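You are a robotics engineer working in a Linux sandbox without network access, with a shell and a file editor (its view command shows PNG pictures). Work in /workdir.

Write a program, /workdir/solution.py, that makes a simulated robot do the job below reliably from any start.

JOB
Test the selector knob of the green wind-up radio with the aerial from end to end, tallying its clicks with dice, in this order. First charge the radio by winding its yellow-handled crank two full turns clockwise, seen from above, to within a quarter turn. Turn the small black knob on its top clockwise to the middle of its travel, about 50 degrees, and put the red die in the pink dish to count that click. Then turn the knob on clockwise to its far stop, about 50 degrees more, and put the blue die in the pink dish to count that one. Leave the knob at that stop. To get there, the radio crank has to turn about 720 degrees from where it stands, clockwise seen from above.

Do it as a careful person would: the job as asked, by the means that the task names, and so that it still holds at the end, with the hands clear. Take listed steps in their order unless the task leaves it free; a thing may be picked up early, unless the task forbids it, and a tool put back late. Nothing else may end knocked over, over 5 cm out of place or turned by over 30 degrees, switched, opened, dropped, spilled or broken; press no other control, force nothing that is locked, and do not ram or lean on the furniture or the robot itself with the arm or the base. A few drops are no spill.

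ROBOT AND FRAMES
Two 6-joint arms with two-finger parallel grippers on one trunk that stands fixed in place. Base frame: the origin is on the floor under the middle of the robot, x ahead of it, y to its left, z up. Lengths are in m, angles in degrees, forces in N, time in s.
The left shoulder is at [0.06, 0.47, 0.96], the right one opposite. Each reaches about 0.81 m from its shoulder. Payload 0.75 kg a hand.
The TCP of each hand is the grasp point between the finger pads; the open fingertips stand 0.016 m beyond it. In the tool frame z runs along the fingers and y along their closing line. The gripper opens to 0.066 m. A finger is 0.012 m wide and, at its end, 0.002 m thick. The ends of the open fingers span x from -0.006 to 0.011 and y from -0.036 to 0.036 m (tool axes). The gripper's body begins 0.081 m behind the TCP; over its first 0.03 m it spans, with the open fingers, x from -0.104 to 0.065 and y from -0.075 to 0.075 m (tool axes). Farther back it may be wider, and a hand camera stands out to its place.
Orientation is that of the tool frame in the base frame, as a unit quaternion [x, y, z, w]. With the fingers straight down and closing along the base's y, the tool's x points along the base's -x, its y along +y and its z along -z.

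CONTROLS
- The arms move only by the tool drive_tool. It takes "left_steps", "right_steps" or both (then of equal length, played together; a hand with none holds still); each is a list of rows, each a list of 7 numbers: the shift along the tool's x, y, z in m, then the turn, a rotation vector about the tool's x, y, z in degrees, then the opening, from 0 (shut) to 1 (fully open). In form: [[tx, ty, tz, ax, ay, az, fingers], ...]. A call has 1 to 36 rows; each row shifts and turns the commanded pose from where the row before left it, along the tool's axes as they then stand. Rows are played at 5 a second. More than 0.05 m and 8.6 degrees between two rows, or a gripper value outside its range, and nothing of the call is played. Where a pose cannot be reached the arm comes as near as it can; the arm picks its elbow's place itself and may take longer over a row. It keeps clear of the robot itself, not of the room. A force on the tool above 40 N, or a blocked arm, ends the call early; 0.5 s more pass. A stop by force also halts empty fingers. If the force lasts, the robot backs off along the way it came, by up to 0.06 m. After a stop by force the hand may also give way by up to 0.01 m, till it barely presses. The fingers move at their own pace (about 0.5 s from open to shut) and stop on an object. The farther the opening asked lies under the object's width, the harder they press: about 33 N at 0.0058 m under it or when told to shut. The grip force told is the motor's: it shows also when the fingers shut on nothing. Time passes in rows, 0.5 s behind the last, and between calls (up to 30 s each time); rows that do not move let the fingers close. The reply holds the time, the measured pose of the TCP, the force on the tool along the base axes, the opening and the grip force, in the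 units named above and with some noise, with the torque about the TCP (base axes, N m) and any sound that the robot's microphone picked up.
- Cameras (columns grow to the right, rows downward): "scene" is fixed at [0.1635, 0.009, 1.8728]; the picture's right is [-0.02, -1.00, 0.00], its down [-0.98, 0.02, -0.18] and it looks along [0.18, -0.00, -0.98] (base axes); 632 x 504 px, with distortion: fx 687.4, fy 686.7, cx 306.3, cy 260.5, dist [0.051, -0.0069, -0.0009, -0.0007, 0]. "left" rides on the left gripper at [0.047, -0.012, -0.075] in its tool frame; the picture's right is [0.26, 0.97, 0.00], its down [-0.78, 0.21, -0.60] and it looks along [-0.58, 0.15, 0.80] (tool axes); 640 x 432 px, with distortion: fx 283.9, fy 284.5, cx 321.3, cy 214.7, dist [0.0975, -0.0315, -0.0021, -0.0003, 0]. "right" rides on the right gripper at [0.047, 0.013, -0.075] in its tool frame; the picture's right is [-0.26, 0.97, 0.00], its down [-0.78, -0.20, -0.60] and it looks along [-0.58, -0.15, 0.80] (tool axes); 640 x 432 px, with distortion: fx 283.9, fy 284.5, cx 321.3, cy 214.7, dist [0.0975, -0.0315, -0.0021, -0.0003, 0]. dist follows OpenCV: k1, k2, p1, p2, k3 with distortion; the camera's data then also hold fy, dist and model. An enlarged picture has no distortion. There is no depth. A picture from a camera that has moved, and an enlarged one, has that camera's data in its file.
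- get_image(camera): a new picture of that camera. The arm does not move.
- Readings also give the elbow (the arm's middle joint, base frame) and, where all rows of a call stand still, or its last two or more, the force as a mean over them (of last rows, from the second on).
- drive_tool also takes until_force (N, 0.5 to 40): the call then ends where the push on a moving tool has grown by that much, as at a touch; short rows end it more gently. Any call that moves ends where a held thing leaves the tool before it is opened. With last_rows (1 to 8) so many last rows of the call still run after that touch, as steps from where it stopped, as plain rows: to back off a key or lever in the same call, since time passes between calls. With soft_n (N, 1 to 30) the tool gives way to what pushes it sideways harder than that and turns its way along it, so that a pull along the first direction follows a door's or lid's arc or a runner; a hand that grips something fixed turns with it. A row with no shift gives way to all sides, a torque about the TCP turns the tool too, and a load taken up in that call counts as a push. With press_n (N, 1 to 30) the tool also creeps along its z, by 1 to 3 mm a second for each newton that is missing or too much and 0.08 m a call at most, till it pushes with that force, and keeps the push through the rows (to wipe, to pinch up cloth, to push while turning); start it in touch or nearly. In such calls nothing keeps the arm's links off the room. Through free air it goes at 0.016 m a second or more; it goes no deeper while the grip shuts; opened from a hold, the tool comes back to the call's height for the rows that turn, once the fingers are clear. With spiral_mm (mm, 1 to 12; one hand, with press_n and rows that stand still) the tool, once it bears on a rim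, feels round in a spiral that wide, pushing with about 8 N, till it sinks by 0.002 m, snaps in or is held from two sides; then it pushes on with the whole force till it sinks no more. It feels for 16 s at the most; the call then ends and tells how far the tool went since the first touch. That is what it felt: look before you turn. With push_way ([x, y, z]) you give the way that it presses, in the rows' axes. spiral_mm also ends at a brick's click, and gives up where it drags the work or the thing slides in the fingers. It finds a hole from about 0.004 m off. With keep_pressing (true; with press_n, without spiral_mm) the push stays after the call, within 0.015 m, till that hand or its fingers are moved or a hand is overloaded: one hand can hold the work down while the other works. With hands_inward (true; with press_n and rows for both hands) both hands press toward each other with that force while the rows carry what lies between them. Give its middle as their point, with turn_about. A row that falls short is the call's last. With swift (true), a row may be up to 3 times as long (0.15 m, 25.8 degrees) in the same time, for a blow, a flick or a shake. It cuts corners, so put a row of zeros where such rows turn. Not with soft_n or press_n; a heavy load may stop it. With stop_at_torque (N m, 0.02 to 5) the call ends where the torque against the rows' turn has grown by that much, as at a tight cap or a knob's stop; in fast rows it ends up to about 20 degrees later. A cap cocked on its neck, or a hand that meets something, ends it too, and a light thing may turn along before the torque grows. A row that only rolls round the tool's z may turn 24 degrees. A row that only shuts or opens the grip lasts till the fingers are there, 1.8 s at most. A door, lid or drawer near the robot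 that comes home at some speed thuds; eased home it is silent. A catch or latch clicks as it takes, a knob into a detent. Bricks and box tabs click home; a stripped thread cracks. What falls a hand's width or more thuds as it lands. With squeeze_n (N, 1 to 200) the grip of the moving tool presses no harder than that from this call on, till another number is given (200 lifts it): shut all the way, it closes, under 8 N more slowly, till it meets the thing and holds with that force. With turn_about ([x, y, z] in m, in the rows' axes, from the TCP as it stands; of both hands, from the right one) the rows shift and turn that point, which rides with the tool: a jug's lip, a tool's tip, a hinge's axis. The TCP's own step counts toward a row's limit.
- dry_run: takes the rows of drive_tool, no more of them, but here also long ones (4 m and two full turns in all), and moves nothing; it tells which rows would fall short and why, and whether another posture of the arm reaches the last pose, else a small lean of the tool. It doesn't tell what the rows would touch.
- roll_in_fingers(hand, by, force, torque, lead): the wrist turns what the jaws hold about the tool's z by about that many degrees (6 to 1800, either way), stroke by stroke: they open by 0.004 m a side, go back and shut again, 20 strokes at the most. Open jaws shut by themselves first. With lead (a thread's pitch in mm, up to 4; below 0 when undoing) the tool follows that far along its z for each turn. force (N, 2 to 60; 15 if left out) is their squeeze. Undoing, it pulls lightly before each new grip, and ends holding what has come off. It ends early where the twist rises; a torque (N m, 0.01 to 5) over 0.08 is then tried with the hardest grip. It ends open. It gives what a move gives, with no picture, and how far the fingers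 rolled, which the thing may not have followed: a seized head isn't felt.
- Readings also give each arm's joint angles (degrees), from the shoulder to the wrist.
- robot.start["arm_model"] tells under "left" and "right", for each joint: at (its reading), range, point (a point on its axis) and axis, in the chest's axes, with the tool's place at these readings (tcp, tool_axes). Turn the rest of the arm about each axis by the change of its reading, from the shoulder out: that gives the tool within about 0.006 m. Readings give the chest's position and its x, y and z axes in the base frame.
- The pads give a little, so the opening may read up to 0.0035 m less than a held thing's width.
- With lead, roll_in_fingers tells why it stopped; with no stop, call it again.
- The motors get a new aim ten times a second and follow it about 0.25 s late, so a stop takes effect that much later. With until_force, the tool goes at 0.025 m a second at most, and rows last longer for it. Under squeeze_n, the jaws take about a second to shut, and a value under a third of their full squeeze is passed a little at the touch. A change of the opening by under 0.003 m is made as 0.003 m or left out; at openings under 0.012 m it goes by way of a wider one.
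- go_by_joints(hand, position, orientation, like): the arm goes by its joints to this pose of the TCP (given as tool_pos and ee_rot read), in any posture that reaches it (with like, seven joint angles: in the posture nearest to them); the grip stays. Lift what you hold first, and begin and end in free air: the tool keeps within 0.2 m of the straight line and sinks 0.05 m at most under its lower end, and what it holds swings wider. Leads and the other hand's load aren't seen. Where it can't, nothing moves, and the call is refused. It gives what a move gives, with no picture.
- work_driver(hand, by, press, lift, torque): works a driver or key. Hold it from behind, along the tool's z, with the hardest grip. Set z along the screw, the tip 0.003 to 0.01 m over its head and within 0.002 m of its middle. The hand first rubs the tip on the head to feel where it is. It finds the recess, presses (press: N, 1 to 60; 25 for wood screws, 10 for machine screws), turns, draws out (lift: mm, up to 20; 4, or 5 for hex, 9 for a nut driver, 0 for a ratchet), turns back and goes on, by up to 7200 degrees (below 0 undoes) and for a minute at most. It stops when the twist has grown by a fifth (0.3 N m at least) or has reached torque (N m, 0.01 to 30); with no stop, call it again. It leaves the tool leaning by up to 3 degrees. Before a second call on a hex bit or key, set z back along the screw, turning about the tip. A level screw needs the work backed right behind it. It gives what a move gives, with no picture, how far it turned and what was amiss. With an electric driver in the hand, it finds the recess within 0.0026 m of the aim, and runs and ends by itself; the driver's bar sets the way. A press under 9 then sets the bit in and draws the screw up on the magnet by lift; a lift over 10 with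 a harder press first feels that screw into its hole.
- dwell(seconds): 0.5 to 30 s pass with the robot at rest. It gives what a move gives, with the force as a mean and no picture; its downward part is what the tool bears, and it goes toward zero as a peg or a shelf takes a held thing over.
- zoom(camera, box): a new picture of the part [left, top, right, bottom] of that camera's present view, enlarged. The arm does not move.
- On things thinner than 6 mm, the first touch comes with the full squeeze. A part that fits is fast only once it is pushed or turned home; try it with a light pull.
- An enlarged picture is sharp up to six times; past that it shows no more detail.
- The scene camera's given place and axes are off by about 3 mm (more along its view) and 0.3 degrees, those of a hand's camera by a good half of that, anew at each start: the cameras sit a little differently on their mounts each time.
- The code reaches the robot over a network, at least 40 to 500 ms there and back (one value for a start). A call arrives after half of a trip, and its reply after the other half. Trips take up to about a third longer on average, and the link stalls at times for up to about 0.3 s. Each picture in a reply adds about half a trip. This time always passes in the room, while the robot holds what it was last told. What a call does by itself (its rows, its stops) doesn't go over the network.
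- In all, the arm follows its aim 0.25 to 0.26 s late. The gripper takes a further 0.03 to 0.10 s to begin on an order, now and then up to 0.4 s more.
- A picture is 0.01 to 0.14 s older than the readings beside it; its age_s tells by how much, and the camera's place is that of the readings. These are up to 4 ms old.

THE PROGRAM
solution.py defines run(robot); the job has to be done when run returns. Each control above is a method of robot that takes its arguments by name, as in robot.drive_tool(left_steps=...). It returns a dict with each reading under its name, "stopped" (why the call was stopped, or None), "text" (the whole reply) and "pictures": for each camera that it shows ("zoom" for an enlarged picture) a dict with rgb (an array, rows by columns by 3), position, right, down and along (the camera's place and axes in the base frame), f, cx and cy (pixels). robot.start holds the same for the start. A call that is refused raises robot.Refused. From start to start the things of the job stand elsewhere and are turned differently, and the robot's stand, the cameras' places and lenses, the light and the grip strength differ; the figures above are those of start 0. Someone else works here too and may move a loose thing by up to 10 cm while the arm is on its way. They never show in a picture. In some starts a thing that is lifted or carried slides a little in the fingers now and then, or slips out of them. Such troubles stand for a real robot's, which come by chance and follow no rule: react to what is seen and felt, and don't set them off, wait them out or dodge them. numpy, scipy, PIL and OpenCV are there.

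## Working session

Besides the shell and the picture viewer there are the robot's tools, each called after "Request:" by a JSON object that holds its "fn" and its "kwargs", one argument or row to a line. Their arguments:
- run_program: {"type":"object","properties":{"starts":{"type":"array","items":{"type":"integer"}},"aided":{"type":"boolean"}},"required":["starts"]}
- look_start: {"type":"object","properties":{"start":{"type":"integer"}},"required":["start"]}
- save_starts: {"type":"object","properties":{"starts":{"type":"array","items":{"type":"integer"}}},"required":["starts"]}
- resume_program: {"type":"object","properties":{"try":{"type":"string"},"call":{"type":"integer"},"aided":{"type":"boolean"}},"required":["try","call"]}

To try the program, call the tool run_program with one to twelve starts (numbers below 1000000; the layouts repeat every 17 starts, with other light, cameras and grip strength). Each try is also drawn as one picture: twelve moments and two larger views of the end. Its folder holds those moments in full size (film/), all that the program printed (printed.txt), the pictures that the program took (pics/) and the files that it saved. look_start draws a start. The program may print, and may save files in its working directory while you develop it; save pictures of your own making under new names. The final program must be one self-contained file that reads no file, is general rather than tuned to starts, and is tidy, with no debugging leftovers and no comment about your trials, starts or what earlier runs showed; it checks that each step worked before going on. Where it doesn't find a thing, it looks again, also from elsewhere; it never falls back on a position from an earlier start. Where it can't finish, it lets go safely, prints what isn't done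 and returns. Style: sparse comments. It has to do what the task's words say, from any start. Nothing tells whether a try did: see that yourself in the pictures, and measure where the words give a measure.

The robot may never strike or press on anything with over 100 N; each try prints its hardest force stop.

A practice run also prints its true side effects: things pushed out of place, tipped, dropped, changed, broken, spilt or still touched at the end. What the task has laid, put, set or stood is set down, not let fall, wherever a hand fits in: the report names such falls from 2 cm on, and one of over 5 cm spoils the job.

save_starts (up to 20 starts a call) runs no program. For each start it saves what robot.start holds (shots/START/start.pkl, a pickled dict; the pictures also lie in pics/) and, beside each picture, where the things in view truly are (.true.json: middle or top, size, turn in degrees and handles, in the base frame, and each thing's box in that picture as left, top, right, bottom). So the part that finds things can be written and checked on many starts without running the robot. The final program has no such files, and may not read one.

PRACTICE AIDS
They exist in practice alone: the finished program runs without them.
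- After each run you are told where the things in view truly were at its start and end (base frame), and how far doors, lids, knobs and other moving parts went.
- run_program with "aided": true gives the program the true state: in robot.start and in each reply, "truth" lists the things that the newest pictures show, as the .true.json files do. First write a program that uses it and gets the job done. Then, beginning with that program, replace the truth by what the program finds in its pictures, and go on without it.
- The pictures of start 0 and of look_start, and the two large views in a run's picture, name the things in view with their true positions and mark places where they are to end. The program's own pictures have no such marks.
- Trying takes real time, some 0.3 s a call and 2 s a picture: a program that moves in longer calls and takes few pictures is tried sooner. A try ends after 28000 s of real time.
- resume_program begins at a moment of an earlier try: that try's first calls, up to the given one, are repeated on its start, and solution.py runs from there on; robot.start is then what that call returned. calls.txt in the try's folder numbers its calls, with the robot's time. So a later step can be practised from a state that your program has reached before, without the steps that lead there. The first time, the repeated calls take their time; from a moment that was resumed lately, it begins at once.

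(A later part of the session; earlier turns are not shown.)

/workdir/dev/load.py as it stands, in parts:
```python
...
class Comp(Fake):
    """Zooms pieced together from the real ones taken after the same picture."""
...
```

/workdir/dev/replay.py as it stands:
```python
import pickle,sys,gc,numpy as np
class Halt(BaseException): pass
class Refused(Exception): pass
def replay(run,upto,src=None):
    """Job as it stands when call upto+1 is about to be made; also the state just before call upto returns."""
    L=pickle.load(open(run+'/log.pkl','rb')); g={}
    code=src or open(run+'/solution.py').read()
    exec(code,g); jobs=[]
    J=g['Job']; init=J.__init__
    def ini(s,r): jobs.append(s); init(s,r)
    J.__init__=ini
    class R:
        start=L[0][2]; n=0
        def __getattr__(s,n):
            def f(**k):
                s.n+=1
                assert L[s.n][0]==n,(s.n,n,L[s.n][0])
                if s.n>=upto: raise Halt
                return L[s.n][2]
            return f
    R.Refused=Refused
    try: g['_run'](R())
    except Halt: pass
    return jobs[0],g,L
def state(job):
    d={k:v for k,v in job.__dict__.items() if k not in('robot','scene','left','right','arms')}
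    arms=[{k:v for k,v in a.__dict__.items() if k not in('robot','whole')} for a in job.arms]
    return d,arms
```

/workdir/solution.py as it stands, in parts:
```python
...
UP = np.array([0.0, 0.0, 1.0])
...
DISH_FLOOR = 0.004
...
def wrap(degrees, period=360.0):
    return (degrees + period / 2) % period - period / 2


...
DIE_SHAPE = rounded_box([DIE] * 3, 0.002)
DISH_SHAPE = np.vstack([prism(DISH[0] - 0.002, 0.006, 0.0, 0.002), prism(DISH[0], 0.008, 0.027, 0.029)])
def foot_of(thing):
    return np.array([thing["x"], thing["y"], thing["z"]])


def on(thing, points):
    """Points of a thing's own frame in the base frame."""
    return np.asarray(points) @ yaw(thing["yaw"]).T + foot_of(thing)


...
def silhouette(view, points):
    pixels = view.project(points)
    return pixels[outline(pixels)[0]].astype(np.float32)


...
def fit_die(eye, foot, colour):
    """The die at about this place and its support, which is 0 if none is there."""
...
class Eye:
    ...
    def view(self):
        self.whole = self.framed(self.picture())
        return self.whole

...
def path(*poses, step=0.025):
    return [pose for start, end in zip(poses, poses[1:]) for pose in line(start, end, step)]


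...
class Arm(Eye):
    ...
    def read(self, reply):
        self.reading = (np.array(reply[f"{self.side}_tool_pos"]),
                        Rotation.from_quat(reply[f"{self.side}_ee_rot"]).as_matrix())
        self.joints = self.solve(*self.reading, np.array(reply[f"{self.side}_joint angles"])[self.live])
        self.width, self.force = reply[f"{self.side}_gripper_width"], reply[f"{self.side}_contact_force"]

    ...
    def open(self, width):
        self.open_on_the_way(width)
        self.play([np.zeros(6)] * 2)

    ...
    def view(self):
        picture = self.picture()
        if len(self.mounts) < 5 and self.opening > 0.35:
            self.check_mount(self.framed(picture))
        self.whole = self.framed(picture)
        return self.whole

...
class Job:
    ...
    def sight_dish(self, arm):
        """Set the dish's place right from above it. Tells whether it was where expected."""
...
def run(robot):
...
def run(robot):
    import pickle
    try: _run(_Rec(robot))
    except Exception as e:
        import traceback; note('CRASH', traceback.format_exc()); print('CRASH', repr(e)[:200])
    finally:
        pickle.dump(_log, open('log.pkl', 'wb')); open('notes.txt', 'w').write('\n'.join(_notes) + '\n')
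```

View /workdir/dev/s.png

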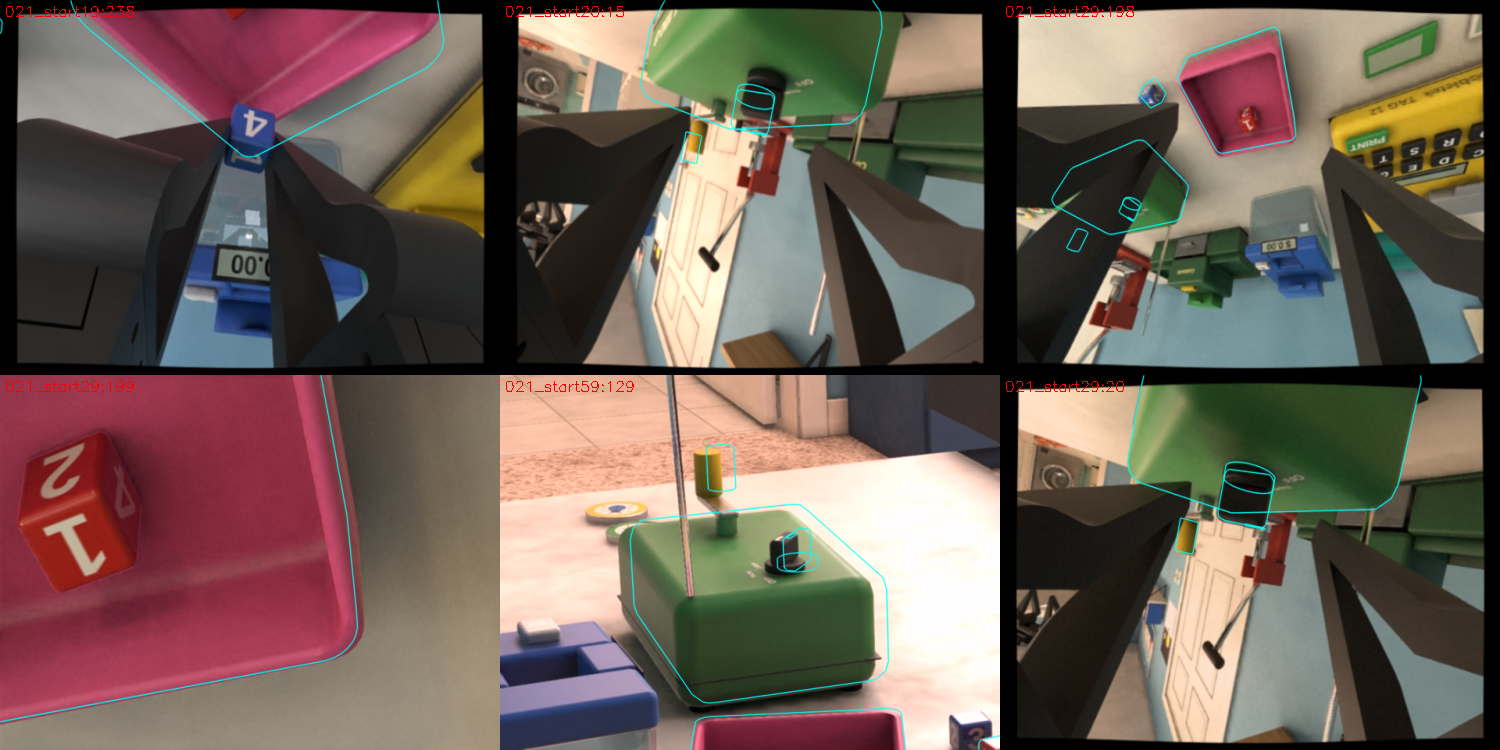

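```bash
cd /workdir && export OMP_NUM_THREADS=1 OPENBLAS_NUM_THREADS=1; cat > dev/grab.py <<'EOF'
"""Pickle the job state at each named note, for offline tests."""
exec(open('dev/replay.py').read())
import glob,copy,os
from multiprocessing import Pool
def one(run):
    L=pickle.load(open(run+'/log.pkl','rb')); g={}; exec(open(run+'/solution.py').read(),g); jobs=[]; out=[]
    J=g['Job']; init=J.__init__
    def ini(s,r): jobs.append(s); init(s,r)
    J.__init__=ini
    class R:
        start=L[0][2]; n=0
        def __getattr__(s,n):
            def f(**k):
                s.n+=1; assert L[s.n][0]==n
                if n=='get_image':
                    fr=sys._getframe(); names=[]
                    while fr: names.append((fr.f_code.co_name,fr.f_locals.get('part') or fr.f_locals.get('colour'))); fr=fr.f_back
                    j=s.n
                    while j+1<len(L) and L[j+1][0]=='zoom': j+=1
                    out.append(dict(run=run[5:],n=s.n,cam=k['camera'],stack=names,state=copy.deepcopy(state(jobs[0])),L=[L[0]]+L[s.n:j+1]))
                return L[s.n][2]
            return f
    R.Refused=Refused
    g['_run'](R()); pickle.dump(out,open(run+'/grab.pkl','wb'))
with Pool(2) as p: p.map(one,[d for d in glob.glob(f'runs/{sys.argv[1]}_*') if not os.path.exists(d+'/grab.pkl')])
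EOF
cat >> dev/load.py <<'EOF'
def moments(pat,inside,cam=None):
    for d in sorted(glob.glob(f'runs/{pat}_*/grab.pkl')):
        for m in pickle.load(open(d,'rb')):
            names=[n for n,_ in m['stack']]
            if inside in names and (m['cam']=='scene')==(cam=='scene'):
                F=Comp(m['L'],1,m['cam']); job=Job(F); job.__dict__.update(m['state'][0])
                for a,s in zip(job.arms,m['state'][1]): a.__dict__.update(s)
                eye=job.scene if m['cam']=='scene' else getattr(job,m['cam'])
                yield f"{m['run'].replace('_start','/')}#{m['n']}",job,eye,dict(m['stack']),m['L'][1][2].get('truth')
EOF
time python3 dev/grab.py 021; python3 - <<'EOF'
exec(open('dev/load.py').read())
for name,job,arm,st,T in moments('021','check_dish'):
    v=arm.view(); job.sight_dish(arm)
    if 'red' not in job.put: continue
    foot=foot_of(job.dish)+job.put['red']+DISH_FLOOR*UP
    die,s=fit_die(arm,foot,'red')
    h,sat,val=cv2.split(cv2.cvtColor(v.rgb/255,cv2.COLOR_RGB2HSV)); h=wrap(h)
    reg=lambda p,k=1:cv2.fillConvexPoly(np.zeros(v.valid.shape,np.uint8),np.int32((lambda q:q.mean(0)+(q-q.mean(0))*k)(silhouette(v,p))),1)>0
    a=reg(on(die,DIE_SHAPE),.8)&(sat>.38); b=reg(on(job.dish,DISH_SHAPE),.92)&~reg(on(die,DIE_SHAPE),1.3)&(np.abs(h)<50)
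    print(name,round(s,2),'die',np.percentile(h[a],[10,50,90]).round(),'dish',np.percentile(h[b],[2,50,90,98]).round(),'gains',v.gains.round(2))
EOF
```

```text
Done.
Done.
Done.
Done.
021/19#193 0.78 die [-7. -0.  4.] dish [-21. -19. -17. -16.] gains [1.02 1.   1.06]
021/19#293 1.0 die [-7.  0.  4.] dish [-22. -19. -17. -15.] gains [1.02 1.   1.05]
021/20#219 0.0 die [-16.  -1.   3.] dish [-20. -19. -16. -15.] gains [1.01 1.   1.04]
021/20#275 0.0 die [-18.  -2.   4.] dish [-27. -19. -16. -14.] gains [0.99 1.   1.03]
021/21#180 0.97 die [-5.  0.  5.] dish [-21. -18. -16. -14.] gains [1.   1.   1.04]
021/21#235 0.92 die [-6. -0.  5.] dish [-27. -19. -16. -14.] gains [1.   1.   1.04]
021/24#180 1.0 die [-2.  4.  8.] dish [-17. -15. -12. -10.] gains [0.99 1.   0.96]
021/24#239 1.0 die [-3.  4.  8.] dish [-21. -14. -12.  -9.] gains [1.   1.   0.96]
021/28#176 0.97 die [-4.  3.  6.] dish [-20. -18. -15. -13.] gains [0.95 1.   1.01]
021/28#231 0.97 die [-4.  3.  7.] dish [-26. -17. -14. -12.] gains [0.95 1.   0.99]
021/29#198 0.0 die [-4.  4.  9.] dish [-15. -14. -12.  -9.] gains [0.98 1.   1.01]
021/29#212 0.0 die [-3.  4.  9.] dish [-15. -13. -11.  -9.] gains [0.98 1.   1.01]
021/29#268 0.93 die [-5.  4.  8.] dish [-22. -14. -12.  -9.] gains [0.97 1.   1.02]
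021/29#277 0.85 die [-6.  4.  8.] dish [-23. -14. -12. -10.] gains [0.96 1.   1.02]
021/32#176 0.93 die [-7.  3.  6.] dish [-20. -18. -16. -14.] gains [0.99 1.   1.02]
021/32#231 0.92 die [-7.  2.  6.] dish [-27. -17. -15. -14.] gains [1.   1.   1.02]
021/33#177 0.98 die [-7.  3.  6.] dish [-19. -18. -15. -13.] gains [0.96 1.   1.01]
021/33#232 1.0 die [-7.  3.  7.] dish [-27. -17. -14. -13.] gains [0.96 1.   1.  ]
021/59#225 0.98 die [-3.  1.  3.] dish [-21. -17. -15. -14.] gains [1.1  1.   1.02]
021/59#322 0.98 die [-4.  2.  4.] dish [-25. -17. -15. -14.] gains [1.06 1.   1.01]
021/61#174 0.93 die [-8. -0.  4.] dish [-21. -19. -17. -16.] gains [0.97 1.   1.04]
021/61#230 0.93 die [-9. -1.  4.] dish [-26. -19. -17. -16.] gains [0.97 1.   1.04]
real	1m9.874s
user	1m54.688s
sys	0m2.805s
```

```bash
cd /workdir && wc -l src/*.py && cat src/a_head.py src/b_shapes.py src/c_fit.py
```

```text
   63 src/a_head.py
   82 src/b_shapes.py
  158 src/c_fit.py
  199 src/d_find.py
  279 src/e_arm.py
  220 src/f_plan.py
  423 src/g_job.py
 1424 total
"""Wind the radio, turn its knob through both clicks and count each click with a die in the dish."""
import itertools
from collections import namedtuple
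from contextlib import suppress

import cv2
import numpy as np
from scipy.ndimage import gaussian_filter1d
from scipy.spatial.transform import Rotation

UP = np.array([0.0, 0.0, 1.0])

# Sizes in m. Places on the radio are in its own frame: x to the back, y to the knob's end, z from the table.
TABLE = 0.75
BODY = np.array([0.110, 0.170, 0.070])
PIVOT = np.array([0.0, -0.030, 0.070])
CRANK = 0.035
BAR_LENGTH, BAR_WIDTH, BAR_HEIGHT = 0.051, 0.010, 0.085
HANDLE_RADIUS, HANDLE_FOOT, HANDLE_TOP = 0.008, 0.088, 0.114
KNOB = np.array([-0.012, 0.052, 0.070])
DISC_RADIUS, DISC_TOP = 0.011, 0.0045
BLADE = np.array([0.022, 0.008, 0.020])
AERIAL = np.array([0.045, 0.075, 0.200])
KNOB_OFF, CLICK = 50.0, 50.0
DIE, DICE = 0.018, ("red", "blue")
DISH = np.array([0.100, 0.100, 0.030])
DISH_FLOOR = 0.004
FINGERTIP, MAX_OPENING = 0.016, 0.066


class Failure(Exception):
    """A step that cannot be finished."""


def turn(vector):
    """Rotation matrix of a rotation vector in degrees."""
    return cv2.Rodrigues(np.radians(np.asarray(vector, float)))[0]


def turn_of(matrix):
    return Rotation.from_matrix(matrix).as_rotvec(degrees=True)


def yaw(degrees):
    return turn([0, 0, degrees])


def heading(vector):
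    return float(np.degrees(np.arctan2(vector[1], vector[0])))


def apart(a, b):
    return np.linalg.norm((a - b)[:2])


def wrap(degrees, period=360.0):
    return (degrees + period / 2) % period - period / 2


def tool_axes(azimuth, pitch, lean=0.0):
    """Fingers down, closing across the azimuth, their tips pitched along it and leant to its left."""
    return yaw(azimuth) @ turn([lean, 0, 0]) @ turn([0, -pitch, 0]) @ np.diag([-1.0, 1.0, -1.0])


# ---------------------------------------------------------------- shapes

Part = namedtuple("Part", "points colour hidden_by samples")


def rounded_box(size, radius):
    steps = np.radians([0, 30, 60, 90])
    octant = np.unique(np.round([[np.cos(a) * np.cos(b), np.sin(a) * np.cos(b), np.sin(b)]
                                 for a in steps for b in steps], 9), axis=0)
    half = np.asarray(size) / 2
    corner = half - radius + radius * octant
    return np.vstack([corner * signs for signs in itertools.product((-1, 1), repeat=3)]) + UP * half[2]


def prism(width, radius, foot, top):
    """An upright square with rounded corners; a cylinder if the radius is half the width."""
    a = np.radians(np.arange(6, 360, 12))
    ring = np.c_[np.cos(a), np.sin(a)]
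    ring = radius * ring + np.sign(ring) * (width / 2 - radius)
    return np.vstack([np.c_[ring, np.full(a.size, z)] for z in (foot, top)])


def lattice(*axes):
    return np.array(list(itertools.product(*axes)), float)


BODY_SHAPE = rounded_box(BODY - 0.003 * UP, 0.012) + 0.003 * UP
HANDLE_SHAPE = prism(2 * HANDLE_RADIUS, HANDLE_RADIUS, HANDLE_FOOT, HANDLE_TOP)
DISC_SHAPE = prism(2 * DISC_RADIUS, DISC_RADIUS, 0.0, DISC_TOP)
BLADE_SHAPE = rounded_box(BLADE, 0.0025)
POINTER_SHAPE = lattice((0.0025, 0.011), (-0.001, 0.001), (BLADE[2], BLADE[2] + 0.0003))
DIE_SHAPE = rounded_box([DIE] * 3, 0.002)
DISH_SHAPE = np.vstack([prism(DISH[0] - 0.002, 0.006, 0.0, 0.002), prism(DISH[0], 0.008, 0.027, 0.029)])


def foot_of(thing):
    return np.array([thing["x"], thing["y"], thing["z"]])


def on(thing, points):
    """Points of a thing's own frame in the base frame."""
    return np.asarray(points) @ yaw(thing["yaw"]).T + foot_of(thing)


def thing_at(foot, **more):
    return dict(zip("xyz", map(float, foot)), **more)


def crank_end(angle):
    """The handle's axis, at table level in the radio's frame."""
    return (PIVOT + yaw(angle)[:, 0] * CRANK) * [1, 1, 0]


def radio_parts(radio):
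    knob = yaw(radio["knob"]).T
    return {"body": Part(on(radio, BODY_SHAPE), "green", ["handle", "blade"], 100),
            "handle": Part(on(radio, HANDLE_SHAPE + crank_end(radio["crank"])), "yellow", [], 40),
            "disc": Part(on(radio, DISC_SHAPE + KNOB), "black", ["blade", "handle"], 30),
            "blade": Part(on(radio, BLADE_SHAPE @ knob + KNOB), "black", ["disc", "pointer", "handle"], 40),
            "pointer": Part(on(radio, POINTER_SHAPE @ knob + KNOB), "white", ["handle"], 14)}


def die_parts(die):
    return {"die": Part(on(die, DIE_SHAPE), die["colour"], [], 60)}


def die_top_parts(die):
    """Glare can wash out all of a die but its top."""
    return {"die": Part(on(die, DIE_SHAPE[DIE_SHAPE[:, 2] > DIE / 2]), die["colour"], [], 60)}


def dish_parts(dish):
    return {"dish": Part(on(dish, DISH_SHAPE * [dish["size"], dish["size"], 1]), "pink", [], 100)}


def finger_section(z, opening, side):
    """Corners of a finger's cross-section, in the tool frame."""
    back = FINGERTIP - z
    across = np.array([0.094 * back, 0.002 + 0.45 * back])
    return lattice((-0.0025 - 0.355 * back, 0.0074 + 0.195 * back), side * (opening / 2 + across), (z,))


# ---------------------------------------------------------------- pictures

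HUES = {"green": (120, 38, 0.2), "yellow": (50, 14, 0.5), "red": (3, 14, 0.38), "blue": (220, 24, 0.23),
        "pink": (337, 19, 0.35)}
MIXES = {"green": (-0.5, 1, -0.5), "yellow": (1, 0, -1), "red": (1, -0.3, -0.7), "blue": (-1, 0, 1),
         "pink": (0.67, -1, 0.33), "black": (0, -1, 0), "white": (0.5, 0, 0.5)}


def white_balance(rgb):
    """Gains that give the picture's pale parts, mostly the table, one standard tint."""
    pixels = rgb[::4, ::4].reshape(-1, 3)
    top = pixels.max(1)
    pale = pixels[(top > 100) & (top < 250) & (pixels.min(1) > 0.7 * top)]
    if len(pale) < 500:
        return np.ones(3, np.float32)
    gains = np.float32([1, 0.97, 0.92]) / np.median(pale, axis=0)
    return gains / gains[1]


class View:
    """A picture without distortion or colour cast, with its camera."""

    def __init__(self, picture, gains=None):
        self.position = np.array(picture["position"], float)
        self.axes = np.array([picture[k] for k in ("right", "down", "along")], float)
        self.focal = np.array([picture["f"], picture.get("fy", picture["f"])], float)
        self.centre = np.array([picture["cx"], picture["cy"]], float)
        rgb = np.ascontiguousarray(picture["rgb"])
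        if "dist" in picture:
            matrix = np.vstack([np.c_[np.diag(self.focal), self.centre], [0, 0, 1]])
            rgb = cv2.undistort(rgb, matrix, np.array(picture["dist"], float))
        self.valid = cv2.erode((rgb.max(2) > 0).astype(np.uint8), np.ones((5, 5), np.uint8),
                               borderValue=0) > 0
        rgb = cv2.GaussianBlur(rgb.astype(np.float32), (0, 0), 0.7)
        self.gains = white_balance(rgb) if gains is None else gains
        self.rgb = rgb * self.gains
        self.size = np.array(rgb.shape[1::-1])
        self.screens = []
        self.layers = {}

    def depth(self, points):
        return (points - self.position) @ self.axes[2]

    def project(self, points):
        local = (points - self.position) @ self.axes.T
        return local[..., :2] / np.maximum(local[..., 2:], 0.005) * self.focal + self.centre

    def on_level(self, pixel, z):
        ray = np.append((np.asarray(pixel) - self.centre) / self.focal, 1.0) @ self.axes
        return self.position + ray * (z - self.position[2]) / min(ray[2], -1e-3)

    def sample(self, image, pixels):
        """Values under these pixels, and which of them lie in the picture."""
        inside = ((pixels >= 0) & (pixels <= self.size - 1)).all(-1)
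        u, v = np.moveaxis(np.rint(np.clip(pixels, 0, self.size - 1)).astype(int), -1, 0)
        return image[v, u], inside & self.valid[v, u]

    def strength(self, colour):
        """A picture that is bright on things of that colour and linear across their edges."""
        if colour not in self.layers:
            self.layers[colour] = self.rgb @ np.array(MIXES[colour], np.float32)
        return self.layers[colour]

    def mask(self, colour):
        hue, saturation, value = cv2.split(cv2.cvtColor(self.rgb / 255, cv2.COLOR_RGB2HSV))
        middle, width, least = HUES[colour]
        return (np.abs(wrap(hue - middle)) < width) & (saturation > least) & (value > 0.1) & self.valid


def outline(pixels):
    """Vertex numbers, edge vectors and outward normals of the convex hull."""
    order = cv2.convexHull(pixels.astype(np.float32), returnPoints=False)[:, 0]
    edges = pixels[np.roll(order, -1)] - pixels[order]
    normals = np.c_[edges[:, 1], -edges[:, 0]] / (np.linalg.norm(edges, axis=1)[:, None] + 1e-9)
    return order, edges, normals


def covered(pixels, hull_pixels, margin):
    order, _, normals = outline(hull_pixels)
    return (pixels @ normals.T - (hull_pixels[order] * normals).sum(1)).max(1) < margin


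def find_edges(view, parts, pixels, name, reach):
    """Look across a part's predicted outline for its true edge."""
    points, colour, hidden_by, count = parts[name]
    order, edges, normals = outline(pixels[name])
    ends = np.cumsum(np.linalg.norm(edges, axis=1))
    along = (np.arange(count) + 0.5) * ends[-1] / count
    k = np.searchsorted(ends, along)
    share = 1 - (ends[k] - along) / np.diff(ends, prepend=0)[k]
    weights = np.zeros((count, len(points)))
    weights[np.arange(count), order[k]] = 1 - share
    weights[np.arange(count), np.roll(order, -1)[k]] = share
    spots, normals = weights @ pixels[name], normals[k]
    scale = view.focal[0] / max(view.depth(points.mean(0)), 0.03)
    span = int(np.clip(reach * scale, 3, 90)) + 2
    keep = view.sample(view.valid, spots + 3 * normals)[1] & view.sample(view.valid, spots - 3 * normals)[1]
    for other in hidden_by:
        keep &= ~covered(spots, pixels[other], 0.0003 * scale)
    for screen in view.screens:
        keep &= ~covered(spots, screen, 0.002 * scale)
    steps = np.arange(-span, span + 1)
    grid = spots[:, None] + steps[:, None] * normals[:, None]
    image = view.strength(colour)
    tangents = np.c_[-normals[:, 1], normals[:, 0]][:, None]
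    profile = np.mean([cv2.remap(image, (grid + s * tangents).astype(np.float32), None, cv2.INTER_LINEAR,
                                 borderMode=cv2.BORDER_REPLICATE) for s in (-1.5, 0, 1.5)], axis=0)
    drop = -gaussian_filter1d(profile, 1.0, axis=1, order=1) * view.sample(view.valid, grid)[1]
    score = (drop * np.exp(-0.5 * (steps / span) ** 2))[:, 2:-2]
    best = score.argmax(1) + 2
    before, peak, after = (drop[np.arange(count), best + s] for s in (-1, 0, 1))
    shift = np.clip((after - before) / (2 * np.maximum(2 * peak - before - after, 1e-6)), -0.5, 0.5)
    found = keep & (peak > 2.0) & (peak >= before) & (peak >= after)
    target = spots + (steps[best] + shift)[:, None] * normals
    return weights[found], normals[found], target[found], scale, keep.sum()


def fit(view, build, guess, spread, reaches):
    """Fit a model's outlines to a picture.

    build(state) gives convex parts; the values named in spread are free, with that prior deviation.
    Returns the state and, for each part, the share of its visible outline that lies on an edge.
    """
    names = list(spread)

    def state_at(x):
        return {**guess, **{n: guess[n] + v * spread[n] for n, v in zip(names, x)}}

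    def shown(x):
        parts = build(state_at(x))
        return parts, {name: view.project(part.points) for name, part in parts.items()}

    def misses(x):
        pixels = shown(x)[1]
        return {name: ((weights @ pixels[name] - target) * normals).sum(1) / scale
                for name, (weights, normals, target, scale, _) in edges.items()}

    def stacked(x):
        return np.concatenate(list(misses(x).values()))

    x = np.zeros(len(names))
    for reach in reaches:
        parts, pixels = shown(x)
        edges = {name: find_edges(view, parts, pixels, name, reach) for name in parts if parts[name].samples}
        grain = np.concatenate([np.full(len(e[0]), max(0.0003, 0.5 / e[3])) for e in edges.values()])
        miss = stacked(x)
        slope = np.array([(stacked(x + 0.01 * e) - miss) / 0.01 for e in np.eye(len(x))]).T
        step = np.zeros(len(x))
        for soft in np.geomspace(reach, reach / 8, 6):
            weight = 1 / (1 + ((miss + slope @ step) / np.maximum(soft, grain)) ** 2) / (3 * grain) ** 2
            normal = slope.T @ (slope * weight[:, None]) + np.eye(len(x))
            step = np.linalg.solve(normal, -slope.T @ (weight * miss) - x)
        x = x + step
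    support = {name: (np.abs(miss) < max(0.0008, 1.2 / edges[name][3])).sum()
               / max(edges[name][4], 0.3 * parts[name].samples) for name, miss in misses(x).items()}
    return state_at(x), support
```

```bash
cd /workdir && cat src/d_find.py src/e_arm.py
```

```text
# ---------------------------------------------------------------- finding things

def silhouette(view, points):
    pixels = view.project(points)
    return pixels[outline(pixels)[0]].astype(np.float32)


def blobs(view, colour, shape, height, level=TABLE):
    """Patches of a colour, each with the foot of a thing that would show there and its size relative to it."""
    scale = view.focal[0] / max(view.position[2] - TABLE, 0.1)
    gap = int(0.004 * scale) | 1
    mask = cv2.morphologyEx(view.mask(colour).astype(np.uint8), cv2.MORPH_CLOSE, np.ones((gap, gap), np.uint8))
    for contour in cv2.findContours(mask, cv2.RETR_LIST, cv2.CHAIN_APPROX_SIMPLE)[0]:
        moments = cv2.moments(cv2.convexHull(contour))
        if moments["m00"] < 12:
            continue
        middle = np.array([moments["m10"], moments["m01"]]) / moments["m00"]
        foot = view.on_level(middle, level + height) - height * UP
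        if 0.15 < foot[0] < 0.8 and abs(foot[1]) < 0.6:
            yield foot, moments["m00"] / cv2.contourArea(silhouette(view, shape + foot))


def share(view, mask, pixels):
    """For each row of pixels, the share of those in the picture that lie on the mask."""
    values, seen = view.sample(mask, pixels)
    return (values & seen).sum(-1) / np.maximum(seen.sum(-1), 0.6 * seen.shape[-1])


def hull_ring(view, points, count=40):
    """Evenly spaced pixels round the outline of these points, from its middle."""
    hull = silhouette(view, points)
    hull = np.vstack([hull, hull[:1]])
    ends = np.append(0, np.cumsum(np.linalg.norm(np.diff(hull, axis=0), axis=1)))
    ring = np.column_stack([np.interp(np.arange(count) * ends[-1] / count, ends, values) for values in hull.T])
    return ring - ring.mean(0), ring.mean(0)


def radio_guesses(view):
    """Poses of the radio round each yellow patch that could be its handle, the likeliest first."""
    green, cranks, guesses = view.mask("green"), np.arange(-180, 180, 12), []
    ends = np.array([crank_end(angle) for angle in cranks])
    for foot, size in blobs(view, "yellow", HANDLE_SHAPE, (HANDLE_FOOT + HANDLE_TOP) / 2):
        for angle in range(-180, 180, 6) if 0.2 < size < 2.0 else ():
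            feet = foot - ends @ yaw(angle).T
            ring, middle = hull_ring(view, on(thing_at(feet.mean(0), yaw=angle), BODY_SHAPE))
            middles = (middle + view.project(feet) - view.project(feet.mean(0)))[:, None]
            inside = share(view, green, middles + np.vstack([0.9 * ring, 0.6 * ring]))
            outside = share(view, green, middles + 1.15 * ring)
            spots = view.project(feet[:, None] + (KNOB + [[0, 0, 0.006], [0.03, -0.02, 0], [0, -0.03, 0]]) @ yaw(angle).T)
            knob, *beside = view.sample(view.rgb[..., 1], spots)[0].T
            scores = inside - 0.7 * outside + 0.4 * np.clip(1 - knob / (np.mean(beside, axis=0) + 1), 0, 0.6)
            best = scores.argmax()
            guesses.append((scores[best], thing_at(feet[best], yaw=angle, crank=cranks[best], knob=KNOB_OFF)))
    kept = []
    for score, radio in sorted(guesses, key=lambda guess: -guess[0]):
        if score > 0.5 and all(abs(wrap(radio["yaw"] - other["yaw"])) > 25 or apart(foot_of(radio), foot_of(other)) > 0.05
                               for other in kept):
            kept.append(radio)
    return kept[:3]


def crank_angle(view, radio):
    angles = np.arange(-180, 180, 4)
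    core = prism(HANDLE_RADIUS, HANDLE_RADIUS / 2, HANDLE_FOOT + 0.004, HANDLE_TOP - 0.002)
    pixels = view.project(np.array([on(radio, core + crank_end(a)) for a in angles]))
    scores = share(view, view.mask("yellow"), pixels)
    return heading(sum(s ** 3 * yaw(a)[:, 0] for a, s in zip(angles, scores))) if scores.max() > 0.4 else None


def knob_angle(view, radio):
    """The way of the white pointer on the black blade."""
    angles = np.arange(KNOB_OFF - 2 * CLICK - 20, KNOB_OFF + 21, 2)
    line = lattice(np.linspace(0.004, 0.009, 6), (0,), (BLADE[2],))
    beside = lattice(np.linspace(-0.008, 0.008, 7), (-0.0026, 0.0026), (BLADE[2] - 0.0005,))

    def brightness(points):
        pixels = view.project(np.array([on(radio, points @ yaw(a).T + KNOB) for a in angles]))
        return view.sample(view.rgb[..., 1], pixels)[0].mean(1)

    return float(angles[(brightness(line) - 1.5 * brightness(beside)).argmax()])


def best_fit(view, build, guess, name, angles, spread, reaches, method=fit):
    """Fit from several starting angles and keep the best supported result."""
    results = [method(view, build, {**guess, name: a}, spread, reaches) for a in angles]
    return max(results, key=lambda result: sum(result[1].values()))


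def find_radio(eye):
    spread = dict(x=0.015, y=0.015, z=0.003, yaw=6, crank=10, knob=8)
    for guess in radio_guesses(eye.whole):
        view = eye.closeup(on(guess, 0.06 * UP), 0.14)
        radio, support = best_fit(view, radio_parts, guess, "knob", KNOB_OFF - CLICK * np.arange(3), spread,
                                  (0.014, 0.01, 0.007, 0.005, 0.003, 0.002, 0.0015), eye.locate)
        note("radio", support)
        if support["body"] > 0.42 and support["handle"] > 0.4 and support["disc"] + support["blade"] > 0.5:
            return radio
    return None


def find_dish(eye):
    spread = dict(x=0.01, y=0.01, z=eye.level_spread, yaw=20, size=0.02)
    patches = [p for p in blobs(eye.whole, "pink", DISH_SHAPE, DISH[2] / 2) if 0.4 < p[1] < 1.5]
    for foot, _ in sorted(patches, key=lambda p: abs(p[1] - 1))[:3]:
        view = eye.closeup(foot + DISH[2] / 2 * UP, 0.11)
        dish, support = best_fit(view, dish_parts, thing_at(foot, size=1.0), "yaw", range(0, 90, 15), spread,
                                 (0.02, 0.012, 0.006, 0.004, 0.003, 0.002))
        note("dish", support)
        if support["dish"] > 0.4:
            return dish
    return None


def looks_like_die(view, die):
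    """A patch of the colour that bears pale numerals and ends at the outline."""
    hull = silhouette(view, on(die, DIE_SHAPE))

    def region(factor):
        corners = np.rint(hull.mean(0) + (hull - hull.mean(0)) * factor).astype(np.int32)
        return cv2.fillConvexPoly(np.zeros(view.valid.shape, np.uint8), corners, 1) > 0

    mask = view.mask(die["colour"])
    inner, ring = region(0.9), region(1.6) & ~region(1.2)
    return inner.any() and ring.any() and 0.35 < mask[inner].mean() < 0.97 and mask[ring].mean() < 0.15


def die_patches(view, colour, level=TABLE):
    """Feet of the patches that are about a die's size, the best match first."""
    patches = [p for p in blobs(view, colour, DIE_SHAPE, DIE / 2, level) if 0.2 < p[1] < 1.9]
    return [foot for foot, size in sorted(patches, key=lambda p: abs(np.log(p[1] / 0.85)))]


def fit_die(eye, foot, colour):
    """The die at about this place and its support, which is 0 if none is there."""
    view = eye.closeup(foot + DIE / 2 * UP, 0.04)
    spread = dict(x=0.005, y=0.005, z=eye.level_spread, yaw=20)
    die, support = max((best_fit(view, build, thing_at(foot, colour=colour), "yaw", (0, 30, 60), spread,
                                 (0.005, 0.003, 0.002, 0.0015)) for build in (die_parts, die_top_parts)),
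                       key=lambda result: result[1]["die"])
    return die, support["die"] * (support["die"] > 0.55 and looks_like_die(view, die))


def find_die(eye, colour):
    best, most = None, 0
    for foot in die_patches(eye.whole, colour)[:7]:
        die, support = fit_die(eye, foot, colour)
        if support > most:
            best, most = die, support
        if most > 0.85:
            break
    return best


FINDERS = {"radio": find_radio, "dish": find_dish,
           "red": lambda eye: find_die(eye, "red"), "blue": lambda eye: find_die(eye, "blue")}


def find_clutter(view, known):
    """Points over those parts of the table where other coloured things show."""
    places = lattice(np.arange(0.2, 0.8, 0.012), np.arange(-0.45, 0.45, 0.012), (TABLE + 0.025,))
    pixels = view.project(places)
    colours, seen = view.sample(view.rgb, pixels)
    tints = colours / (colours.sum(1, keepdims=True) + 15)
    taken = seen & (np.linalg.norm(tints - np.median(tints[seen], axis=0), axis=1) > 0.1)
    for points in known:
        taken &= ~covered(pixels, view.project(points), 6)
    return np.vstack([places[taken], places[taken] + 0.022 * UP])


class Eye:
    """A camera that gives views in the base frame."""

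    level_spread = 0.002

    def __init__(self, robot, camera):
        self.robot, self.camera, self.whole = robot, camera, None

    def framed(self, picture, gains=None):
        return View(picture, gains)

    def locate(self, *arguments):
        return fit(*arguments)

    def picture(self):
        return self.robot.get_image(camera=self.camera)["pictures"][self.camera]

    def view(self):
        self.whole = self.framed(self.picture())
        return self.whole

    def closeup(self, point, radius):
        """An enlarged view round a point; the camera has not moved since the last view."""
        whole = self.whole
        half = np.clip(whole.focal[0] * radius / max(whole.depth(point), 0.03) / whole.size[0], 1 / 12, 0.49)
        half = half * whole.size
        middle = np.clip(whole.project(point), half, whole.size - half)
        box = [int(v) for v in (*(middle - half), *(middle + half))]
        return self.framed(self.robot.zoom(camera=self.camera, box=box)["pictures"]["zoom"], whole.gains)

# ---------------------------------------------------------------- arms

# Degrees by which each joint's command has to lead it, moving down and up its range.
LEAD = np.array([[-0.2, -2.0, -0.8, -0.2, -0.25, -0.2], [0.2, -0.15, 0.15, 0.2, 0.25, 0.2]])
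# N m for each further degree of lead.
STIFFNESS = np.array([2.5, 3.7, 3.7, 1.0, 1.0, 0.45])
# Degrees by which the joints' readings may be off.
OFFSET_SPREAD = np.array([2.0, 1.6, 2.0, 4.0, 4.0, 4.0])
CRUISE = TABLE + 0.27
TUCK_RADIUS, TUCK_HEIGHT, PARK_AZIMUTH = 0.35, TABLE + 0.32, 42.0


def line(start, end, step=0.025):
    """Poses from after start up to end, a row apart."""
    shift, swing = end[0] - start[0], turn_of(end[1] @ start[1].T)
    count = int(max(np.linalg.norm(shift) / step, np.linalg.norm(swing) / 6)) + 1
    return [(start[0] + shift * t, turn(swing * t) @ start[1]) for t in np.arange(1, count + 1) / count]


def path(*poses, step=0.025):
    return [pose for start, end in zip(poses, poses[1:]) for pose in line(start, end, step)]


def backed(pose, distance):
    return pose[0] - distance * pose[1][:, 2], pose[1]


def raised(pose, height):
    return pose[0] + height * UP, pose[1]


def at_cruise(pose):
    return backed(pose, max(CRUISE - pose[0][2], 0) / max(-pose[1][2, 2], 0.5))


class Arm(Eye):
    """An arm and its camera. Poses are the readings, corrected by joint offsets which that camera measures."""

    level_spread = 0.006

    def __init__(self, robot, side):
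        super().__init__(robot, side)
        model, chest = robot.start["arm_model"][side], np.array(robot.start["chest position"])
        self.side = side
        self.live = [i for i, (low, high) in enumerate(model["range"]) if high > low]
        self.zero, self.joint_axes = np.array(model["at"])[self.live], np.array(model["axis"])[self.live]
        self.joint_points = np.array(model["point"])[self.live] + chest
        self.home = chest + model["tcp"], Rotation.from_matrix(np.array(model["tool_axes"]).T).as_matrix()
        self.shoulder, elbow, wrist = self.joint_points[[1, 2, 4]]
        self.span = np.linalg.norm(elbow - self.shoulder) + np.linalg.norm(wrist - elbow)
        self.hand_length = np.linalg.norm(self.home[0] - wrist)
        self.offsets, self.calibrated, self.mounts = np.zeros(6), False, []
        self.opening, self.held = 1.0, None
        self.read(robot.start)
        self.lose_aim()

    def forward(self, joints):
        """The tool's pose at these joint angles, and its Jacobian per radian."""
        axes, origin, spins, points = np.eye(3), np.zeros(3), [], []
        for axis, point, angle in zip(self.joint_axes, self.joint_points, joints - self.zero):
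            spins.append(axes @ axis)
            points.append(axes @ point + origin)
            step = turn(axis * angle)
            origin, axes = origin + axes @ (point - step @ point), axes @ step
        position = axes @ self.home[0] + origin
        return position, axes @ self.home[1], np.hstack([np.cross(spins, position - points), spins]).T

    def solve(self, position, axes, joints):
        for _ in range(40):
            now, now_axes, jacobian = self.forward(joints)
            miss = np.append(position - now, cv2.Rodrigues(axes @ now_axes.T)[0])
            if np.abs(miss).max() < 3e-5:
                break
            step = np.linalg.solve(jacobian.T @ jacobian + 1e-5 * np.eye(6), jacobian.T @ miss)
            joints = joints + np.degrees(step) / max(1, np.abs(step).max() / 0.2)
        if np.abs(miss).max() > 0.003:
            raise Failure(f"a pose is out of the {self.side} arm's reach")
        return joints

    def read(self, reply):
        self.reading = (np.array(reply[f"{self.side}_tool_pos"]),
                        Rotation.from_quat(reply[f"{self.side}_ee_rot"]).as_matrix())
        self.joints = self.solve(*self.reading, np.array(reply[f"{self.side}_joint angles"])[self.live])
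        self.width, self.force = reply[f"{self.side}_gripper_width"], reply[f"{self.side}_contact_force"]

    def lose_aim(self):
        """The commanded pose is only roughly known until the arm is parked again."""
        self.lead, self.aim, self.aim_known = LEAD.copy(), self.joints + np.clip(0, *LEAD), False
        self.bias = np.zeros(6)

    @property
    def pose(self):
        return self.forward(self.joints + self.offsets)[:2]

    def azimuth_to(self, point):
        return heading(point - self.shoulder)

    def within_reach(self, pose):
        """The pose, drawn in level towards the shoulder if the arm would be fully stretched."""
        way = backed(pose, self.hand_length)[0] - self.shoulder
        excess = np.hypot(*way[:2]) - np.sqrt(max((self.span - 0.006) ** 2 - way[2] ** 2, 0))
        return pose[0] - max(excess, 0) * yaw(heading(way))[:, 0], pose[1]

    # Moving

    def play(self, rows, **options):
        for first in range(0, len(rows), 36):
            steps = [[*map(float, row), self.opening] for row in rows[first:first + 36]]
            reply = self.robot.drive_tool(**{f"{self.side}_steps": steps}, **options)
            self.read(reply)
            if reply["stopped"]:
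                self.lose_aim()
                raise Failure(f"the {self.side} arm was {reply['stopped']}")

    def command(self, aims):
        rows, last = [], self.forward(self.aim)[:2]
        for aim in aims:
            for pose in line(last, self.forward(aim)[:2], 0.045):
                rows.append(np.append(last[1].T @ (pose[0] - last[0]), turn_of(last[1].T @ pose[1])))
                last = pose
        self.aim = aims[-1]
        self.play(rows + [np.zeros(6)])

    def lead_for(self, force, joints):
        return self.forward(joints)[2][:3].T @ force / STIFFNESS

    def follow(self, poses, forces=None):
        """Pass through these poses. Each joint's command leads it by its friction and by the force to exert."""
        joints = anchor = self.joints
        way, lead, aims = np.zeros(6), self.aim - self.joints - self.bias, []
        for pose, force in zip(poses, itertools.repeat(np.zeros(3)) if forces is None else forces):
            joints = self.solve(*self.within_reach(pose), joints + self.offsets) - self.offsets
            moved = np.abs(joints - anchor) > 0.07
            way, anchor = np.where(moved, np.sign(joints - anchor), way), np.where(moved, joints, anchor)
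            lead = np.select([way < 0, way > 0], self.lead, lead)
            if not aims:
                aims.append(0.3 * self.aim + 0.7 * (self.joints + lead + self.bias))
            self.bias = self.lead_for(force, joints)
            aims.append(joints + lead + self.bias)
        self.command(aims)
        if forces is None:
            measured = np.clip(self.aim - self.joints, self.lead - 0.8, self.lead + 0.8)
            self.lead = np.clip(np.where([way < 0, way > 0], measured, self.lead), LEAD - 1.3, LEAD + 1.3)

    def exert(self, force):
        """Change the push on what the hand touches, without moving."""
        lead = np.clip(self.aim - self.bias - self.joints, self.lead.min(0), self.lead.max(0))
        self.bias = self.lead_for(force, self.joints)
        self.command(np.linspace(self.aim, self.joints + lead + self.bias, 4)[1:])

    def relax(self):
        self.exert(np.zeros(3))

    def move(self, *poses, step=0.025):
        self.follow(path(self.pose, *poses, step=step))

    def off(self, pose):
        position, axes = self.pose
        return max(np.linalg.norm(pose[0] - position), 0.0006 * np.linalg.norm(turn_of(pose[1] @ axes.T)))

    def settle(self, pose, tolerance=0.0012, tries=4):
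        for _ in range(tries):
            if self.off(pose) < tolerance:
                break
            self.move(pose, step=0.008)
        if self.off(pose) > tolerance + 0.006:
            raise Failure(f"the {self.side} hand does not get to its place")

    def tucked(self, azimuth):
        position = (self.shoulder + TUCK_RADIUS * yaw(azimuth)[:, 0]) * [1, 1, 0] + TUCK_HEIGHT * UP
        return position, tool_axes(azimuth, 0)

    def swing(self, azimuth):
        """Poses that back out along the fingers, draw the arm in and turn it to that azimuth."""
        high = at_cruise(self.pose)
        now = self.azimuth_to(high[0])
        return [high] + [self.tucked(a) for a in np.linspace(now, azimuth, int(abs(azimuth - now) / 15) + 2)]

    def travel(self, pose):
        high = at_cruise(pose)
        way = self.swing(self.azimuth_to(high[0]))
        self.move(*(way if len(way) > 4 else way[:1]), high)
        self.move(pose)

    def park(self):
        azimuth = PARK_AZIMUTH if self.side == "left" else -PARK_AZIMUTH
        position, axes = self.tucked(azimuth)
        if np.linalg.norm(position - self.pose[0]) > 0.06:
            self.move(*self.swing(azimuth))
        if not self.aim_known:
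            like = np.zeros(7)
            like[self.live] = self.solve(position, axes, self.joints)
            self.read(self.robot.go_by_joints(hand=self.side, position=position.tolist(), like=like.tolist(),
                                              orientation=Rotation.from_matrix(axes).as_quat().tolist()))
            self.aim, self.aim_known = like[self.live], True
        self.lead = LEAD.copy()

    def open_on_the_way(self, width):
        self.opening, self.held = min(width / MAX_OPENING, 1.0), None

    def open(self, width):
        self.open_on_the_way(width)
        self.play([np.zeros(6)] * 2)

    def grip(self, force, least, most, what):
        self.opening = 0.0
        # A thing that settles between the pads may stop the call; the width tells whether it is held.
        for _ in range(2):
            with suppress(Failure):
                self.play([np.zeros(6)] * 4, squeeze_n=force)
                break
        if not least < self.width < most:
            raise Failure(f"the fingers did not close on {what}")

    # Seeing

    def in_base(self, points):
        position, axes = self.pose
        return points @ axes.T + position

    @property
    def mount(self):
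        return np.median(self.mounts, axis=0) if self.mounts else np.zeros(3)

    def framed(self, picture, gains=None):
        view = View(picture, gains)
        view.position = self.in_base((view.position - self.reading[0]) @ self.reading[1] + self.mount)
        view.axes = view.axes @ self.reading[1] @ self.pose[1].T
        screens = [np.vstack([finger_section(z, self.width, side) for z in (FINGERTIP, -0.045)]) for side in (-1, 1)]
        screens += [] if self.held is None else [self.held]
        view.screens = [view.project(self.in_base(points)) for points in screens]
        return view

    def view(self):
        picture = self.picture()
        if len(self.mounts) < 5 and self.opening > 0.35:
            self.check_mount(self.framed(picture))
        self.whole = self.framed(picture)
        return self.whole

    def check_mount(self, view):
        """The fingertips in the picture tell how the camera sits on the hand."""
        mount = self.mount
        position, axes = self.pose

        def fingers(state):
            parts = {}
            for side in (-1, 1):
                tip, root = ((finger_section(z, self.width, side) + mount - foot_of(state)) @ axes.T + position
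                             for z in (FINGERTIP, -0.014))
                parts[side] = Part(np.vstack([tip, root]), "black", [("root", side)], 70)
                parts["root", side] = Part(root, "black", [], 0)
            return parts

        view.screens = []
        state, support = fit(view, fingers, thing_at(mount), dict(x=0.002, y=0.002, z=0.002),
                             (0.005, 0.003, 0.002, 0.001))
        if min(support.values()) > 0.7:
            self.mounts.append(foot_of(state))

    def locate(self, *arguments):
        return self.align(*arguments, 2 if self.calibrated else 1)[:2]

    def align(self, view, build, thing, spread, reaches, trust, nudge=(0, 0, 0, 0, 0, 0)):
        """Fit a thing and the joint offsets to a view. Returns the thing, its support and the offsets."""
        position, axes = self.pose

        def offsets(state):
            return self.offsets + [state[joint] for joint in range(6)]

        def seen(state):
            true_position, true_axes, _ = self.forward(self.joints + offsets(state))
            return {name: part._replace(points=(part.points - true_position) @ true_axes @ axes.T + position)
                    for name, part in build(state).items()}

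        state, support = fit(view, seen, {**thing, **dict(enumerate(nudge))},
                             {**spread, **dict(enumerate(OFFSET_SPREAD / trust))}, reaches)
        return {key: state[key] for key in thing}, support, offsets(state)
```

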